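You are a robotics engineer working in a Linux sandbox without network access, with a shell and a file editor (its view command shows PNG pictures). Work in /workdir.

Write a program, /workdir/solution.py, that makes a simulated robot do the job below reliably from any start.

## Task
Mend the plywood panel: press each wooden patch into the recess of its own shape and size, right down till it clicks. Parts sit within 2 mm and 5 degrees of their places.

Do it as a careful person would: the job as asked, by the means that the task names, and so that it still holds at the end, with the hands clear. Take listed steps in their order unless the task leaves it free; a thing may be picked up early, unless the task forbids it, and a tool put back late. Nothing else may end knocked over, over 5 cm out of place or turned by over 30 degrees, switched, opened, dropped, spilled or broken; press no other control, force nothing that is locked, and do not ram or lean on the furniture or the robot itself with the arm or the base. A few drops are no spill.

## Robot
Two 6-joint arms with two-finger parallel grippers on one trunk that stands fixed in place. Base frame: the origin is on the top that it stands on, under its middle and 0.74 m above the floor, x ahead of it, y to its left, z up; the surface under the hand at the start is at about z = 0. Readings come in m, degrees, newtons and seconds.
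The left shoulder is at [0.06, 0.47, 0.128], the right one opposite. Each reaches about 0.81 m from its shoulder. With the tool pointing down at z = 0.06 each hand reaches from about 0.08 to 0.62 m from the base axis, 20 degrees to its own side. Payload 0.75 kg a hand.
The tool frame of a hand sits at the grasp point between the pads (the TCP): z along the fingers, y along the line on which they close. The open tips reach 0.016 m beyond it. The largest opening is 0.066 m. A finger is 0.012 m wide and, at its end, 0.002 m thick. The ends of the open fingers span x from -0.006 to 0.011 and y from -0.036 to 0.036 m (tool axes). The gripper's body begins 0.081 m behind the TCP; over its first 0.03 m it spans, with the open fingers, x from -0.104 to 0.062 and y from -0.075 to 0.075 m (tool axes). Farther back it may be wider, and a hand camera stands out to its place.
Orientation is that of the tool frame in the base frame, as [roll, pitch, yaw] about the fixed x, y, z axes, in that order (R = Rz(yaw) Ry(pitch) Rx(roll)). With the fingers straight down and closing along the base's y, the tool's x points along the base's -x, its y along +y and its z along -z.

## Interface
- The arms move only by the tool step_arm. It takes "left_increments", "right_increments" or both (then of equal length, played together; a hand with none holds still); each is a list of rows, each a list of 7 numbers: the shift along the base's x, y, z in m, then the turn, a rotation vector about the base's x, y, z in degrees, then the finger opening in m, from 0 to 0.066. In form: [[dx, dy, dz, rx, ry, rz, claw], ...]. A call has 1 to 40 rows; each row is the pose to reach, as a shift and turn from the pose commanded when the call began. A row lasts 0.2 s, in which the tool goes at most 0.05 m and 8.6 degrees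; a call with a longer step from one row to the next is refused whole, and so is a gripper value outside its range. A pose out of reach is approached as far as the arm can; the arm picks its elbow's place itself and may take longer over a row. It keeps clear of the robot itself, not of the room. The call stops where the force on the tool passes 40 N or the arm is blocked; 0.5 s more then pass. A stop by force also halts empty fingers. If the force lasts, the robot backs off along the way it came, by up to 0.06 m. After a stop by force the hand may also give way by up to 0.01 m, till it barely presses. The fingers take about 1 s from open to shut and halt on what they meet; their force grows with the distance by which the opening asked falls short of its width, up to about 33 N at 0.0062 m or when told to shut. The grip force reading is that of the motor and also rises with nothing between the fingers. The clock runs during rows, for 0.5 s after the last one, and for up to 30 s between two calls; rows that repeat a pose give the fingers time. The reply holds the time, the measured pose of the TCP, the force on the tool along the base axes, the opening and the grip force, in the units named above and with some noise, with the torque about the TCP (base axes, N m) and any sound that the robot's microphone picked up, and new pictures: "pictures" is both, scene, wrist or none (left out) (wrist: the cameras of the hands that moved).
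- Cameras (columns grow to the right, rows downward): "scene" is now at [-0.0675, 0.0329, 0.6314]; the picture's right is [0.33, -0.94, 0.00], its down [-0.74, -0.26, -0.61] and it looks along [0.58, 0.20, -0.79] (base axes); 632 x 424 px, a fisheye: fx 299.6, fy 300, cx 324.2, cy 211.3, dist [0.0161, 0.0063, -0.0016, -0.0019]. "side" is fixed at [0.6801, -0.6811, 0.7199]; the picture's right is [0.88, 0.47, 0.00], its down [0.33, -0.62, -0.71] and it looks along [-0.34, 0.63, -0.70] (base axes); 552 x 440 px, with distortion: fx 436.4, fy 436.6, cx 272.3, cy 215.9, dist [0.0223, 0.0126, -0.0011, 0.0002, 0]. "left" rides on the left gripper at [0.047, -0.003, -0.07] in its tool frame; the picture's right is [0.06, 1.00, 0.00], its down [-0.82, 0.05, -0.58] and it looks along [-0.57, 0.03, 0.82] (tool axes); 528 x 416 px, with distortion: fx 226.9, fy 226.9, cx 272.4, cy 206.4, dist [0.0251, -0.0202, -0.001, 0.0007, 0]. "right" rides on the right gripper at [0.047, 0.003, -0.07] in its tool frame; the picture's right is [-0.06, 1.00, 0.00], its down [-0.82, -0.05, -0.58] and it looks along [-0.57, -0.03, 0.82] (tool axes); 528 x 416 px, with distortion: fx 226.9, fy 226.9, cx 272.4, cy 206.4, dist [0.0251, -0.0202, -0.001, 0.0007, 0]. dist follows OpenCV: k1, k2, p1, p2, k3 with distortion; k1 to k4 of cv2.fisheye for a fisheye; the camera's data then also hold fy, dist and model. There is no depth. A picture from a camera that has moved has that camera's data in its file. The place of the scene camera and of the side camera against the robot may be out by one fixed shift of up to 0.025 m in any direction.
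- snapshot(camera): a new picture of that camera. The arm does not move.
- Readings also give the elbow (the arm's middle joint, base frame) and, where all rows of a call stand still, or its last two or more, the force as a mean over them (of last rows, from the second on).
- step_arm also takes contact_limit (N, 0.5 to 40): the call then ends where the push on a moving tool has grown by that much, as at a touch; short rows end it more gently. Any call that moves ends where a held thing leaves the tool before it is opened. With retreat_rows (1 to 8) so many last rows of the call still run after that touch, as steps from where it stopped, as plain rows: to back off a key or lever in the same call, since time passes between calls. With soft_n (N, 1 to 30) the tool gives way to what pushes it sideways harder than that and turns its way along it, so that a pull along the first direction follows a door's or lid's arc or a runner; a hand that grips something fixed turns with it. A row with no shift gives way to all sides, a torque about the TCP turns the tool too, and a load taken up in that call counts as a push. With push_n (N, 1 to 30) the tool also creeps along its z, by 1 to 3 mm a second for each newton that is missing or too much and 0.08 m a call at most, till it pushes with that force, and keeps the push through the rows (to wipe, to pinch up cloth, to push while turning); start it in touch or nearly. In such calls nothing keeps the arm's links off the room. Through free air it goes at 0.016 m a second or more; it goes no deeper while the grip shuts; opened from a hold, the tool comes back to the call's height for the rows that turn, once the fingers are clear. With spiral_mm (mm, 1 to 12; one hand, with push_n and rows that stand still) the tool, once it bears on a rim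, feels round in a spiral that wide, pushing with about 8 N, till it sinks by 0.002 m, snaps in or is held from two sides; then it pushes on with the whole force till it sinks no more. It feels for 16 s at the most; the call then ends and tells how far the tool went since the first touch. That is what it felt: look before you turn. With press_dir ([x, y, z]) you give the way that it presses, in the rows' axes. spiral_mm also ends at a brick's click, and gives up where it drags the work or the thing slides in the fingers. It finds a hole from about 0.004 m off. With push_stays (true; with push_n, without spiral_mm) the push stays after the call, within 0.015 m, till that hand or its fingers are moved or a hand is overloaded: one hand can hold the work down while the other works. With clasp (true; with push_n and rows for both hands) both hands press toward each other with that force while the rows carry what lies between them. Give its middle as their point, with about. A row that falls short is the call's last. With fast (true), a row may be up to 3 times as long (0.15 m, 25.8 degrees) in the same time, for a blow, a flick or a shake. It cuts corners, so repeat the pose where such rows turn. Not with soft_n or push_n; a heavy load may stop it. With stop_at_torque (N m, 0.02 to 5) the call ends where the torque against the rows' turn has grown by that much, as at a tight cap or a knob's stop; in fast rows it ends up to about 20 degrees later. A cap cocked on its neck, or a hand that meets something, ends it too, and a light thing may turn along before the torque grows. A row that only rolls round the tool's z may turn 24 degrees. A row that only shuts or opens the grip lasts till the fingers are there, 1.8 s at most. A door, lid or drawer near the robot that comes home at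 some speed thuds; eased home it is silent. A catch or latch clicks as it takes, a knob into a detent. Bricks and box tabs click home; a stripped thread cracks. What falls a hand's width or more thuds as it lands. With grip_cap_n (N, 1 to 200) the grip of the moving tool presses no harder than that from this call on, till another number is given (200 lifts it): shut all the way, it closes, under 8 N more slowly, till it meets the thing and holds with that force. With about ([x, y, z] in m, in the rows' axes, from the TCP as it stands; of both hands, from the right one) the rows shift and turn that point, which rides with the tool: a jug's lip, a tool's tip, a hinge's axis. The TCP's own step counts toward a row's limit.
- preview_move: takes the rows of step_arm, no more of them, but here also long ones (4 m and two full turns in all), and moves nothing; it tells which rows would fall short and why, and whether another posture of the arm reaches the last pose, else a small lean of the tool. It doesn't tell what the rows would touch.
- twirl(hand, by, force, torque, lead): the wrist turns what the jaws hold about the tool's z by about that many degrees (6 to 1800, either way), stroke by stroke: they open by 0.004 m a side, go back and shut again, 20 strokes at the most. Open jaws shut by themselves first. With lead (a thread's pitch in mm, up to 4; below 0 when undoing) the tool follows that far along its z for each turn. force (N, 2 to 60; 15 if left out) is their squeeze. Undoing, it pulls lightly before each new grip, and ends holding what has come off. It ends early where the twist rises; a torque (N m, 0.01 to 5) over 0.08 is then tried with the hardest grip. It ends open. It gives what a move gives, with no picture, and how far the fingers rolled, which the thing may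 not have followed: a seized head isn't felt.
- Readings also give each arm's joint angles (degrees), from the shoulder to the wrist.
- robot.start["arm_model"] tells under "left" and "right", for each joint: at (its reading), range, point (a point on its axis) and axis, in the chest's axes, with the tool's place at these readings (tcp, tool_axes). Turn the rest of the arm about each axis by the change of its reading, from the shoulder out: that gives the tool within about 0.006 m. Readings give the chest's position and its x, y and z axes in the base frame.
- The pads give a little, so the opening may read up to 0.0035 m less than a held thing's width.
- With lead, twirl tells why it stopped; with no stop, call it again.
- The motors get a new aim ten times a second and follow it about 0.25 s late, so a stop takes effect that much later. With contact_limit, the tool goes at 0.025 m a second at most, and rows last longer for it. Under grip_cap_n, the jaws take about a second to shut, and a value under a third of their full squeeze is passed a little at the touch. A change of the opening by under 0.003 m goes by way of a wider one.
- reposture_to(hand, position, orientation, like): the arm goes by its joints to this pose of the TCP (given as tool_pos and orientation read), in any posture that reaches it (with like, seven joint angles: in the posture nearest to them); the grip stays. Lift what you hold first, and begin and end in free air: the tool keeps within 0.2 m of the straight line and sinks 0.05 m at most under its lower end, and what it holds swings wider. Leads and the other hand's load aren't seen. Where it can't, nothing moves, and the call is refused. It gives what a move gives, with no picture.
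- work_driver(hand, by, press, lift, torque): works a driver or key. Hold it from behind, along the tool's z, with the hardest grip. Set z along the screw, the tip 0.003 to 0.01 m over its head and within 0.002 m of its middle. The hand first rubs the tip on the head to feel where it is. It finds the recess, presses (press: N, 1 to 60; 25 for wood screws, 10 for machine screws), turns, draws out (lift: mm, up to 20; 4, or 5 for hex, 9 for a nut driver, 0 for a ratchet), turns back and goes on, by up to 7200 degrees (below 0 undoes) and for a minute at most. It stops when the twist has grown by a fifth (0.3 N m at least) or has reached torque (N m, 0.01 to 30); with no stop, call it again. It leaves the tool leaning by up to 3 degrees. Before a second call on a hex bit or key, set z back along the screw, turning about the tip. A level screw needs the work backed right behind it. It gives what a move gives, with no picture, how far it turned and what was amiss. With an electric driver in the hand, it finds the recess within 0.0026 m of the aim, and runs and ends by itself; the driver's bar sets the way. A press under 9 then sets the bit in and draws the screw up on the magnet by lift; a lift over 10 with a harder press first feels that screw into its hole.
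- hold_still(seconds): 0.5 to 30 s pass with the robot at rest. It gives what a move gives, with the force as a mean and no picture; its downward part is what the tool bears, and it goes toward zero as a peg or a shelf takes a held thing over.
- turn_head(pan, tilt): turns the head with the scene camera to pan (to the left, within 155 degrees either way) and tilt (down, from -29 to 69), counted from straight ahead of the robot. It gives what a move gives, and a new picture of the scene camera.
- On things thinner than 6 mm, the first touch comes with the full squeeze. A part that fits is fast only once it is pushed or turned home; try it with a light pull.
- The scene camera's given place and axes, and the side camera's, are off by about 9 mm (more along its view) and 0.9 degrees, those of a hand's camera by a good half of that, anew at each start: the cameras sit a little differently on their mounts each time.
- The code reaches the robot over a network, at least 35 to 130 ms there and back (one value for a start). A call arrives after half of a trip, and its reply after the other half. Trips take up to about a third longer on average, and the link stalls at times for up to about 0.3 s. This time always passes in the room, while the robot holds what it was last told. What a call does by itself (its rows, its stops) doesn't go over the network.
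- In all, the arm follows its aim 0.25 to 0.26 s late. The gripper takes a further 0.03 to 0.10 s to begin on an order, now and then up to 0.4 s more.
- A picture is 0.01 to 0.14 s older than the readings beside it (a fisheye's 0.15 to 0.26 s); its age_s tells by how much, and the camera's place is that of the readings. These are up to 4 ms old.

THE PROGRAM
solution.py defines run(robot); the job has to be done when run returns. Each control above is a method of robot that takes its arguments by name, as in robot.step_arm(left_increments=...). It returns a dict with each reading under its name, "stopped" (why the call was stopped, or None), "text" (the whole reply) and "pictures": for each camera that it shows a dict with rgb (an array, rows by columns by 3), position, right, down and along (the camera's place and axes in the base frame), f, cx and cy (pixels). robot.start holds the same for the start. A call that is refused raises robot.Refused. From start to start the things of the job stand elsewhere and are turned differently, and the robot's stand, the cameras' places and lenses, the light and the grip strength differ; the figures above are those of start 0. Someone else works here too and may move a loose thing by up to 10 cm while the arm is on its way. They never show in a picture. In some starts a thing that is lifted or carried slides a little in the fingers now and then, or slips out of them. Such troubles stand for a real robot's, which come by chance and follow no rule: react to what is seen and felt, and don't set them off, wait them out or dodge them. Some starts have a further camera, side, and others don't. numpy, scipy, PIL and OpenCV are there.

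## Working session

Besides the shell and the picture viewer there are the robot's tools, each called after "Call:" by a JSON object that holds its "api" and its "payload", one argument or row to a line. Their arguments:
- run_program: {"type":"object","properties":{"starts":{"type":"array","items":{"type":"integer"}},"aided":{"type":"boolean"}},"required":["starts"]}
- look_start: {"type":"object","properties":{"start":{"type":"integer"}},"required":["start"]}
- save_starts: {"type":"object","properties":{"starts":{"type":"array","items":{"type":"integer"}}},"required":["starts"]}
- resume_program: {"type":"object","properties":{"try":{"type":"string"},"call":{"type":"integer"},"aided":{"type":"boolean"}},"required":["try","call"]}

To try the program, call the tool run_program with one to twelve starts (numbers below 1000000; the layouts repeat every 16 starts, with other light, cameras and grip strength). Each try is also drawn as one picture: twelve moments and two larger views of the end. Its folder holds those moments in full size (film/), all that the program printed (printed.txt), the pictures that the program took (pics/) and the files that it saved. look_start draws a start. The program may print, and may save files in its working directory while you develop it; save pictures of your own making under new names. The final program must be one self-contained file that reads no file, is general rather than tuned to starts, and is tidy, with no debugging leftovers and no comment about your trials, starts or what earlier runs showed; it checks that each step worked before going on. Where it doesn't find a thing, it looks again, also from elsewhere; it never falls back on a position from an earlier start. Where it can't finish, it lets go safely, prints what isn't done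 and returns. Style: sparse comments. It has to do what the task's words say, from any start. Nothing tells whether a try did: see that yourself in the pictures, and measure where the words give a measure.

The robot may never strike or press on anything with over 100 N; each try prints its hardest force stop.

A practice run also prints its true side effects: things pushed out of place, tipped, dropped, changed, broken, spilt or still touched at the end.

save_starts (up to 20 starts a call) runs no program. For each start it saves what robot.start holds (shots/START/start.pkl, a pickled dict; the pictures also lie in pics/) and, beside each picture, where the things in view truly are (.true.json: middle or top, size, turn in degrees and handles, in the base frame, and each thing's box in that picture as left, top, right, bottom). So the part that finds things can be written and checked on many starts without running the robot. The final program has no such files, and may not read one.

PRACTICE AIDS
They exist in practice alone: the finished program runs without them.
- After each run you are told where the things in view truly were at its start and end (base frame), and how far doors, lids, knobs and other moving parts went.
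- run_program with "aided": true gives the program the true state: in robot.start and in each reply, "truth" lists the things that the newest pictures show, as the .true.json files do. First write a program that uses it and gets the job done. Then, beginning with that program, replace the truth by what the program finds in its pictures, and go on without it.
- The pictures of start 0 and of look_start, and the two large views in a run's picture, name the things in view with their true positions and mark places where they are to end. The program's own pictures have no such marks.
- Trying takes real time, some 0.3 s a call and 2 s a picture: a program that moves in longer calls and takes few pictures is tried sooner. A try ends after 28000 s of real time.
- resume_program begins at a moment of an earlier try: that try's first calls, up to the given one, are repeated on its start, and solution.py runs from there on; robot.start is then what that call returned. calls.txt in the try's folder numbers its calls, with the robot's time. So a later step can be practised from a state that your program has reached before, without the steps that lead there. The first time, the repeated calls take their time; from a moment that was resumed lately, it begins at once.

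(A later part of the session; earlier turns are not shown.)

```bash
cd /workdir/dev && cat src/g_job.py; cat wrap.py wrap2.py util.py
```

```text
# ---------------------------------------------------------------- doing the job

# Reach, swing, height, yaw and lean of the hand for calibrating; no yaw means facing the panel.
SIGHTING_POSES = ((0.3, 0, 0.16, None, 0), (0.5, 35, 0.12, None, 0), (0.52, 10, 0.07, -90, 0), (0.5, 0, 0.1, 0, 15),
                  (0.45, -20, 0.07, 10, 0), (0.5, 0, 0.12, 90, -10), (0.2, 0, 0.15, None, 10))
TURNS_PER_PATCH = 12


class Job:
    def __init__(self, robot):
        self.robot = robot
        self.arms = [Arm(robot, side) for side in ("left", "right")]
        self.panel = self.bench = None
        self.held = self.grip = None
        self.mirages = []

    def park(self, arms):
        for arm in arms:
            rest = hand_pose([*(arm.shoulder + [0.24, 0]), 0.22], 0)
            if np.linalg.norm(difference(rest, arm.tip())) > 0.1:
                arm.claw = WIDE_OPEN
                arm.go(rest)

    def take_turn(self, arm):
        self.park([other for other in self.arms if other is not arm])
        self.arm = arm

    def map_panel(self):
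        self.park(self.arms)
        for pan, tilt in ((0, 55), (-15, 48), (15, 62), (0, 42)):
            self.panel = Panel.find(View(self.robot.turn_head(pan=pan, tilt=tilt)["pictures"]["scene"]))
            if self.panel:
                break
        else:
            raise Setback("the panel was not found")
        self.panel.refine([view for arm in self.arms for view in self.calibrate(arm)])
        self.bench = Bench(self.panel, self.arms)

    def calibrate(self, arm):
        """Let an arm's camera sight the panel from several postures; gives the views."""
        self.take_turn(arm)
        middle, views = self.panel.pose[:2, 3], []
        toward = bearing(middle - arm.shoulder)
        sense = -np.sign(toward) * DEG
        for reach, swing, height, yaw, lean in SIGHTING_POSES:
            spot = arm.shoulder + reach * heading(toward + sense * swing)
            yaw = bearing(middle - spot) if yaw is None else toward + sense * yaw
            arm.go(hand_pose([*spot, height], yaw, lean * DEG))
            view = arm.look()
            agreeing, share, information = self.panel.locate(view)
            if agreeing > 80 and share > 0.6:
                arm.learn(arm.angles, view.pose, information)
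                views.append(view)
        if len(views) < 4:
            raise Setback(f"the {arm.side} hand's camera does not make out the panel")
        return views

    def note(self, view, least, *region):
        """Enter the loose patches that a view shows with at least so much support."""
        shapes = [shape for shape in SHAPES if shape not in self.panel.filled]
        found = {}
        for shape, seen in find_patches(view, self.panel, shapes, *region).items():
            doubted = any(shape == other and np.linalg.norm(seen.spot - spot) < 0.015 for other, spot in self.mirages)
            if shape != self.held and seen.support > (0.8 if doubted else least):
                found[shape] = seen.pose
        self.bench.loose.update(found)
        return found

    def overview(self):
        view = View(self.robot.snapshot(camera="scene")["pictures"]["scene"])
        self.panel.align(view, (12, 8, 5, 3, 2), 0.015, 0.4 * DEG)
        return view

    def search(self, shape):
        """Look for a patch with the arms out of the way, then from above with each hand."""
        self.park(self.arms)
        if shape in self.note(self.overview(), 0.5):
            return
        for arm, swing in product(self.arms, np.radians([-20, 0, 20, 40, 60, 80])):
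            self.take_turn(arm)
            sense = -np.sign(arm.shoulder[1])
            arm.go(hand_pose([*(arm.shoulder + 0.34 * heading(sense * swing)), 0.19], sense * (swing + np.pi / 2)))
            if shape in self.note(arm.look(), 0.55):
                return
        raise Setback("it is nowhere to be seen")

    def approach(self, shape):
        """Bring a hand over a patch; gives the fingertip pose in which to grasp it."""
        loose, looked_from = self.bench.loose, None
        for _ in range(5):
            arm, tip, opening = self.bench.grasp(shape)
            miss = difference(backed(tip, HOVER), arm.tip())
            if arm is looked_from and np.linalg.norm(miss[:3]) < 0.02 and np.linalg.norm(miss[3:]) < 0.4:
                arm.claw = opening
                return tip
            self.take_turn(arm)
            arm.claw = WIDE_OPEN
            arm.go(backed(tip, HOVER))
            looked_from = arm
            if shape not in self.note(arm.look(), 0.6, loose[shape][:2, 3], 0.14):
                self.mirages.append((shape, loose.pop(shape)[:2, 3]))
                raise Setback("it is not where it was seen")
        raise Setback("it does not stay in one place")

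    def pick(self, shape):
        tip = self.approach(shape)
        arm, expected = self.arm, self.bench.loose[shape]
        arm.go(backed(tip, 0.022), pace=0.015)
        arm.settle(backed(tip, 0.018), 0.002, 0.004)
        arm.settle(tip, 0.001, 0.0008)
        seen = trace(arm.look(), shape, expected, LYING, 0.005)
        if seen.support < 0.35 or np.linalg.norm(difference(tip, arm.tip())[:3]) > 0.007:
            raise Setback("the fingers are not round it")
        arm.grip(0)
        del self.bench.loose[shape]
        facing = bearing(np.cross(arm.tip()[:3, 1], UP))
        skew = 0 if shape.kind == "round" else wrapped(yaw_of(seen.pose) - facing, np.pi)
        self.held, self.grip = shape, np.linalg.inv(arm.tip()) @ flat(*seen.pose[:3, 3], facing + skew)
        self.grip[1, 3] = 0
        if not arm.holding:
            raise Setback("the fingers shut on nothing")
        lifted = raised(backed(arm.tip(), 0.02), 0.02)
        lifted = raised(lifted, max(CARRY_HEIGHT - lifted[2, 3], 0))
        arm.go(backed(arm.tip(), 0.02), lifted, pace=0.012)
        view, pose = arm.look(), arm.tip() @ self.grip
        fits = [trace(view, shape, pose @ flat(0, 0, 0, -skew * share), HELD) for share in np.linspace(0, 1, 5)]
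        self.grip = np.linalg.inv(arm.tip()) @ max(fits, key=lambda fit: fit.support).pose
        self.check_grip(view)

    def check_grip(self, view):
        """Measure the grip anew where the picture shows that the patch slid in the fingers."""
        if not self.arm.holding:
            raise Setback("it slipped out of the fingers")
        pose = self.arm.tip() @ self.grip
        steady = trace(view, self.held, pose, np.multiply(HELD, 0.05), 0.001)
        starts = [pose @ frame((x, 0, 0), (0, pitch, 0)) for x in (0, -0.005, 0.005) for pitch in (0, -0.2, 0.2)]
        slid = max((trace(view, self.held, start, SLID) for start in starts), key=lambda fit: fit.support)
        if slid.support > steady.support + 0.15:
            self.grip = np.linalg.inv(self.arm.tip()) @ slid.pose

    def grip_suits_recess(self):
        """Whether the patch is held squarely, with its underside clear of the fingertips."""
        fingers = local(self.grip, hand_points(np.eye(4), self.arm.opening))
        square = self.grip[1, 1] > np.cos(12 * DEG) and -self.grip[2, 2] > np.cos(25 * DEG)
        return square and 0.004 < fingers[:, 2].min() + THICKNESS / 2 < 0.012

    def let_go(self):
        arm = self.arm
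        arm.relax()
        arm.grip(min(arm.opening + 0.012, WIDE_OPEN))
        self.held = None
        arm.go(backed(arm.tip(), 0.06), pace=0.015)

    def set_down(self):
        arm, shape = self.arm, self.held
        self.note(self.overview(), 0.62)
        pose = self.bench.resting(arm, shape, self.grip)
        arm.go(raised(pose @ np.linalg.inv(self.grip), CARRY_HEIGHT - THICKNESS / 2))
        self.check_grip(arm.look())
        tip = pose @ np.linalg.inv(self.grip)
        arm.go(raised(tip, 0.009), pace=0.012)
        arm.settle(raised(tip, 0.003), 0.003, 0.002)
        arm.go(raised(arm.tip(), tip[2, 3] - 0.002 - arm.tip()[2, 3]), pace=0.003, pressing=True)
        self.bench.loose[shape] = pose
        self.let_go()

    def sight_recess(self, seat):
        """Look at the recess from beside it; gives the seat as this arm's readings will find it."""
        arm, aside = self.arm, self.held.width + 0.018
        stands = [raised(seat @ frame((0.012, side * aside, 0)), CARRY_HEIGHT - seat[2, 3]) for side in (1, -1)]
        stands = [stand @ np.linalg.inv(self.grip) for stand in stands + [raised(seat, CARRY_HEIGHT - seat[2, 3])]]
        nearer = min(stands[:2], key=lambda stand: arm.reach(stand[:2, 3]))
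        arm.go(stands[2] if arm.posture(nearer) is None else nearer)
        view = arm.look()
        self.check_grip(view)
        view.hide(self.held.body(arm.tip() @ self.grip))
        for shape in self.panel.filled:
            view.hide(shape.body(self.panel.seat(shape)))
        assumed = view.pose
        agreeing = self.panel.align(view, (7, 4, 2), 0.0015, 0.2 * DEG)[0]
        return assumed @ np.linalg.inv(view.pose) @ seat if agreeing > 25 else seat

    def press(self, tip):
        """Push down toward a pose, harder by steps, till it clicks or proves stuck on the rim."""
        arm = self.arm
        start = arm.tip()
        start[:3, 3] = tip[:3, 3]
        for beyond in (0.002, 0.008, 0.016, 0.028):
            arm.go(raised(start, -beyond), pace=0.003, pressing=True)
            entered = arm.tip()[2, 3] - tip[2, 3] < RECESS_DEPTH / 2
            if arm.clicked or (beyond > 0.005 and not entered):
                break
        return entered

    def insert(self, seat):
        arm, shape = self.arm, self.held
        arm.clicked = False
        for offset in (0, 0, 0.001, -0.001):
            found = self.sight_recess(seat)
            if not self.grip_suits_recess():
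                break
            tip = found @ frame((offset, 0, 0)) @ np.linalg.inv(self.grip)
            arm.go(raised(tip, RECESS_DEPTH + 0.018), raised(tip, RECESS_DEPTH + 0.009), pace=0.012)
            arm.settle(raised(tip, RECESS_DEPTH + 0.0025), 0.0004, 0.0012)
            if self.press(tip) or arm.clicked:
                self.let_go()
                self.press_home(shape, found)
                return
            arm.relax()
            arm.go(raised(arm.tip(), 0.02), pace=0.01)
        self.set_down()

    def press_home(self, shape, seat):
        """Unless it has clicked already, press on a patch that lies in its recess."""
        arm = self.arm
        for along in (0, 0.25, -0.25):
            if arm.clicked:
                break
            top = carry(seat, np.array([along * shape.length, 0, THICKNESS / 2]))
            lean = np.clip(4.5 * (arm.reach(top[:2]) - 0.55), 0, 0.6)
            tip = hand_pose(top + UP * 0.0065 * np.sin(lean), bearing(top[:2] - arm.shoulder), lean)
            arm.claw = 0.004
            arm.go(raised(tip, 0.03))
            arm.settle(raised(tip, 0.008), 0.0015, 0.002)
            self.press(tip)
            arm.relax()
            arm.go(raised(tip, 0.04), pace=0.012)
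        if not arm.clicked:
            self.bench.loose[shape] = seat
            raise Setback("it did not click")
        self.panel.filled.add(shape)

    def advance(self, shape):
        """Bring one patch into its recess, or else to a place from where that can be done."""
        self.note(self.overview(), 0.62)
        if shape not in self.bench.loose:
            self.search(shape)
        self.pick(shape)
        seat = self.bench.seating(self.arm, shape, self.grip) if self.grip_suits_recess() else None
        if seat is None:
            self.set_down()
        else:
            self.insert(seat)

    def recover(self):
        """After a setback, end with an empty hand in free air."""
        arm = self.arm
        arm.relax()
        if self.held and not arm.holding:
            spot = (arm.tip() @ self.grip)[:2, 3]
            ground = PANEL_TOP * (self.panel.distance(spot) < 0)
            self.bench.loose[self.held] = flat(*spot, ground + THICKNESS / 2, yaw_of(arm.tip() @ self.grip))
            self.held = None
        if arm.tip()[2, 3] < CARRY_HEIGHT - 0.005:
            arm.go(backed(arm.tip(), 0.045), pace=0.012)
        if self.held:
            self.set_down()

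    def mend(self):
        turns, setbacks = dict.fromkeys(SHAPES, 0), dict.fromkeys(SHAPES, 0)

        def rank(shape):
            pose = self.bench.loose.get(shape)
            way = 2 if pose is None else np.linalg.norm(difference(pose, self.arm.tip())[:2])
            return setbacks[shape] // 3, way

        self.note(self.overview(), 0.62)
        while todo := [shape for shape in SHAPES if shape not in self.panel.filled and turns[shape] < TURNS_PER_PATCH]:
            shape = min(todo, key=rank)
            turns[shape] += 1
            try:
                self.advance(shape)
            except (Setback, self.robot.Refused) as setback:
                print(f"Setback with the {shape.name} patch: {setback}")
                setbacks[shape] += 1
                self.attempt(self.recover)

    def attempt(self, step, *arguments):
        for _ in range(3):
            try:
                step(*arguments)
                return True
            except (Setback, self.robot.Refused) as setback:
                print(f"Setback: {setback}")
        return False


def run(robot):
    job = Job(robot)
    if job.attempt(job.map_panel):
        job.mend()
    job.attempt(job.park, job.arms)
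    missing = [shape.name for shape in SHAPES if not job.panel or shape not in job.panel.filled]
    print("Not done: " + ", ".join(missing) if missing else "All patches have clicked into their recesses.")


import pickle as _pk, time as _time, traceback as _tb
np.set_printoptions(suppress=True, linewidth=200, precision=2)
_LOG = []
def note(*a):
    _LOG.append(('note', a, {}))
class _Rec:
    def __init__(s, r):
        s._r = r; s.start = r.start; s.Refused = r.Refused; s.n = 0; _LOG.append(('start', {}, dict(r.start)))
    def __getattr__(s, name):
        def f(**k):
            r = getattr(s._r, name)(**k); s.n += 1; d = dict(r); d['n'] = s.n; _LOG.append((name, k, d)); return r
        return f
_run = run
def run(robot):
    t = _time.time()
    try:
        _run(_Rec(robot))
    finally:
        print('real', round(_time.time() - t), 'cpu', round(_time.process_time()))
        _pk.dump(_LOG, open('log.pkl', 'wb'))


SC = np.array([1e3] * 3 + [57.3] * 3)
def _n():
    for e in _LOG[::-1]:
        if 'n' in e[2]: return e[2]['n']
    return 0
def _truth(shape):
    for e in _LOG[::-1]:
        if e[2].get('pictures'):
            for t in e[2].get('truth') or []:
                if t['name'] == shape.name + ' patch': return f"T{t['centre']} yaw {t['yaw']} tilt {t['tilt']}"
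            return ''
def _p(pose):
    return np.r_[pose[:3, 3] * 1e3, pose[:2, 2] / DEG, yaw_of(pose) / DEG].round(1)
def _g(grip):
    return _p(frame(vector=(0, np.pi, 0)) @ grip)
def _hook(cls, name, after=None, before=None):
    old = getattr(cls, name)
    def new(self, *a, **k):
        if before: before(self, *a, **k)
        t = _time.process_time(); r = old(self, *a, **k); _hook.dt = _time.process_time() - t
        if after: after(self, r, *a, **k)
        return r
    setattr(cls, name, new)
_TR = []
_trace = trace
def trace(*a, **k):
    r = _trace(*a, **k); _TR.append(r); del _TR[:-20]; return r
_hook(Arm, 'look', lambda s, v: note('look', _n(), s.side, v.pose, s.tip(), s.opening))
_hook(Arm, 'settle', lambda s, r, tip, *a: print(f'    [{_n()}] settle', r, _n() - s._n0, difference(s.tip(), tip) * SC), lambda s, *a: setattr(s, '_n0', _n()))
_hook(Arm, 'learn', None, lambda s, q, cam, info: print(f'  [{_n()}] cal', s.side, difference(cam, s.tip() @ s.mount()) * SC))
_hook(Job, 'map_panel', lambda s, r: (note('cal', {a.side: (a.calibration, a.sightings) for a in s.arms}, s.panel.pose, {k.name: p for k, p in s.panel.recesses.items()}),
      [print(a.side, a.calibration * np.r_[[57.3] * 6, SC, SC]) for a in s.arms]))
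_hook(Job, 'advance', None, lambda s, sh: print(f'[{_n()}] t={s.arm.reply["time_s"]} == {sh.name}'))
_hook(Job, 'note', lambda s, r, v, least, *reg: (note('note', _n(), v.pose, [k.name for k in s.panel.filled], reg), reg and print(f'  [{_n()}] seen', {k.name: round(max(x.support for x in find_patches.all if x.shape == k), 2) for k in r})))
_hook(Bench, 'grasp', lambda s, r, sh: print(f'  [{_n()}] grasp', r[0].side, 'patch', _p(s.loose[sh]), 'r', round(r[0].reach(r[1][:2, 3]), 3), 'lean', round(np.arcsin(r[1][2, 0]) / -DEG), 'open', round(r[2] * 1e3), np.degrees(r[0].solve(r[1])).round(), f'{_hook.dt:.1f}s'))
_hook(Bench, 'resting', lambda s, r, *a: print(f'  [{_n()}] rest', _p(r), f'{_hook.dt:.1f}s'))
_hook(Arm, 'grip', lambda s, r, o: o == 0 and print(f'  [{_n()}] shut', s.opening, 'seen', round(_TR[-1].support, 2), _g(np.linalg.inv(s.tip()) @ _TR[-1].pose)))
def _cg(s, r, v):
    best = max(_TR[-9:], key=lambda f: f.support); note('grip', _n(), s.held.name, s._g0, s.grip)
    print(f'  [{_n()}] grip', _g(s._g0), f'steady {_TR[-10].support:.2f} slid {best.support:.2f}', _g(np.linalg.inv(s.arm.tip()) @ best.pose), 'CHANGED' * (s._g0 is not s.grip), s.arm.opening, _truth(s.held))
_hook(Job, 'check_grip', _cg, lambda s, v: setattr(s, '_g0', s.grip))
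_hook(Job, 'sight_recess', lambda s, r, seat: print(f'  [{_n()}] drift', difference(r, seat) * SC))
_hook(Job, 'press', lambda s, r, tip: print(f'  [{_n()}] press', r, 'CLICK' * s.arm.clicked, _n() - s._n0, difference(s.arm.tip(), tip) * SC, s.arm.reply[s.arm.side + '_force']), lambda s, *a: setattr(s, '_n0', _n()))
_hook(Job, 'search', None, lambda s, sh: print(f'  [{_n()}] SEARCH'))
import pickle,numpy as np,cv2
from PIL import Image
def load(run):
    return pickle.load(open(f'/workdir/runs/{run}/log.pkl','rb'))
def sheet(ims,path,cols=3,scale=1,labels=None):
    ims=[cv2.resize(np.ascontiguousarray(i),None,fx=scale,fy=scale,interpolation=cv2.INTER_CUBIC if scale>1 else cv2.INTER_AREA) for i in ims]
    h=max(i.shape[0] for i in ims);w=max(i.shape[1] for i in ims)
    rows=(len(ims)+cols-1)//cols
    W=np.zeros((rows*h,cols*w,3),np.uint8)
    for k,i in enumerate(ims):
        if i.ndim==2: i=np.dstack([i]*3)
        i=np.ascontiguousarray(i.astype(np.uint8))
        if labels: cv2.putText(i,str(labels[k]),(4,14),0,0.45,(0,255,255),1)
        W[k//cols*h:k//cols*h+i.shape[0],k%cols*w:k%cols*w+i.shape[1]]=i
    Image.fromarray(W).save('/workdir/pics/'+path)
def views(L):
    return [(L[i-1][2]['n'],*k[1:],L[i-1][2]['pictures'][k[3]],L[i-1][2].get('truth')) for i,(n,k,r) in enumerate(L) if n=='note' and k[0]=='view']
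```

Call:
{"api": "run_program", "payload": {
  "starts": [2],
  "aided": true
}}

```text
start 2: the program ran to its end; ended at 1306 s after 1642 calls; force stops 7, the hardest at 40 N; side effects: none; picture: runs/010_start2/film.png
truly, at the start (base frame, m): large boat patch middle [0.487, -0.401, 0.008], turned -150.0 degrees; small round patch middle [0.295, -0.33, 0.008], turned 66.0 degrees; small butterfly patch middle [0.241, 0.448, 0.008], turned -13.0 degrees; tiny boat patch middle [0.242, 0.282, 0.008], turned -39.0 degrees; large round patch middle [0.331, 0.433, 0.008], turned 176.0 degrees; medium round patch middle [0.457, -0.482, 0.008], turned -12.0 degrees; small boat patch middle [0.344, -0.412, 0.008], turned -114.0 degrees; medium boat patch middle [0.435, 0.401, 0.008], turned 17.0 degrees; large butterfly patch middle [0.484, 0.285, 0.008], turned -8.0 degrees; plywood panel middle [0.35, -0.03, 0.009], turned -90.0 degrees
truly, at the end (base frame, m): large boat patch middle [0.215, 0.015, 0.017], turned -84.0 degrees; small round patch middle [0.146, -0.033, 0.008], turned 117.0 degrees; small butterfly patch middle [0.389, -0.058, 0.02], turned -90.0 degrees; tiny boat patch middle [0.432, -0.14, 0.02], turned -91.0 degrees; large round patch middle [0.391, -0.218, 0.02], turned 55.0 degrees; medium round patch middle [0.284, 0.156, 0.02], turned 99.0 degrees; small boat patch middle [0.314, 0.058, 0.02], turned -90.0 degrees; medium boat patch middle [0.28, -0.055, 0.02], turned -90.0 degrees; large butterfly patch middle [0.153, 0.008, 0.015], turned -87.0 degrees

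  [1472] SEARCH
Setback with the large butterfly patch: it is nowhere to be seen
[1501] t=1035.5 == small round
Setback with the small round patch: no hand can get at it
[1503] t=1040.5 == small round
Setback with the small round patch: no hand can get at it
[1505] t=1045.5 == small round
Setback with the small round patch: no hand can get at it
[1507] t=1050.9 == large butterfly
  [1509] grasp right patch [163.1  22.4   7.4   0.    0.   96.1] r 0.491 lean 0 open 46 [ 78.  34.  80.  -2.  68. -19.] 0.1s
  [1511] seen {}
Setback with the large butterfly patch: it is not where it was seen
[1512] t=1056.7 == large boat
Setback with the large boat patch: no hand can get at it
[1514] t=1061.4 == large boat
Setback with the large boat patch: no hand can get at it
[1516] t=1065.7 == large boat
Setback with the large boat patch: no hand can get at it
[1518] t=1070.3 == small round
Setback with the small round patch: no hand can get at it
[1520] t=1075.7 == small round
Setback with the small round patch: no hand can get at it
[1522] t=1081.0 == small round
Setback with the small round patch: no hand can get at it
[1524] t=1086.4 == large butterfly
  [1525] SEARCH
Setback with the large butterfly patch: it is nowhere to be seen
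[1554] t=1138.3 == large butterfly
  [1555] SEARCH
  [1559] grasp right patch [163.3  23.3   7.4   0.    0.   96.1] r 0.492 lean 0 open 46 [ 78.  34.  80.  -2.  68. -19.] 0.1s
  [1561] seen {}
Setback with the large butterfly patch: it is not where it was seen
[1562] t=1154.2 == large boat
Setback with the large boat patch: no hand can get at it
[1564] t=1158.8 == large boat
Setback with the large boat patch: no hand can get at it
[1566] t=1163.2 == large boat
Setback with the large boat patch: no hand can get at it
[1568] t=1167.9 == small round
Setback with the small round patch: no hand can get at it
[1570] t=1173.3 == small round
Setback with the small round patch: no hand can get at it
[1572] t=1178.9 == large butterfly
  [1573] SEARCH
Setback with the large butterfly patch: it is nowhere to be seen
[1602] t=1230.8 == large butterfly
  [1603] SEARCH
Setback with the large butterfly patch: it is nowhere to be seen
[1633] t=1284.8 == large butterfly
  [1634] SEARCH
  [1638] grasp right patch [163.3  23.3   7.4   0.    0.   96. ] r 0.492 lean 0 open 46 [ 78.  34.  80.  -2.  68. -19.] 0.1s
  [1640] seen {}
Setback with the large butterfly patch: it is not where it was seen
Not done: large boat, large butterfly, small round
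real 2179 cpu 173
```

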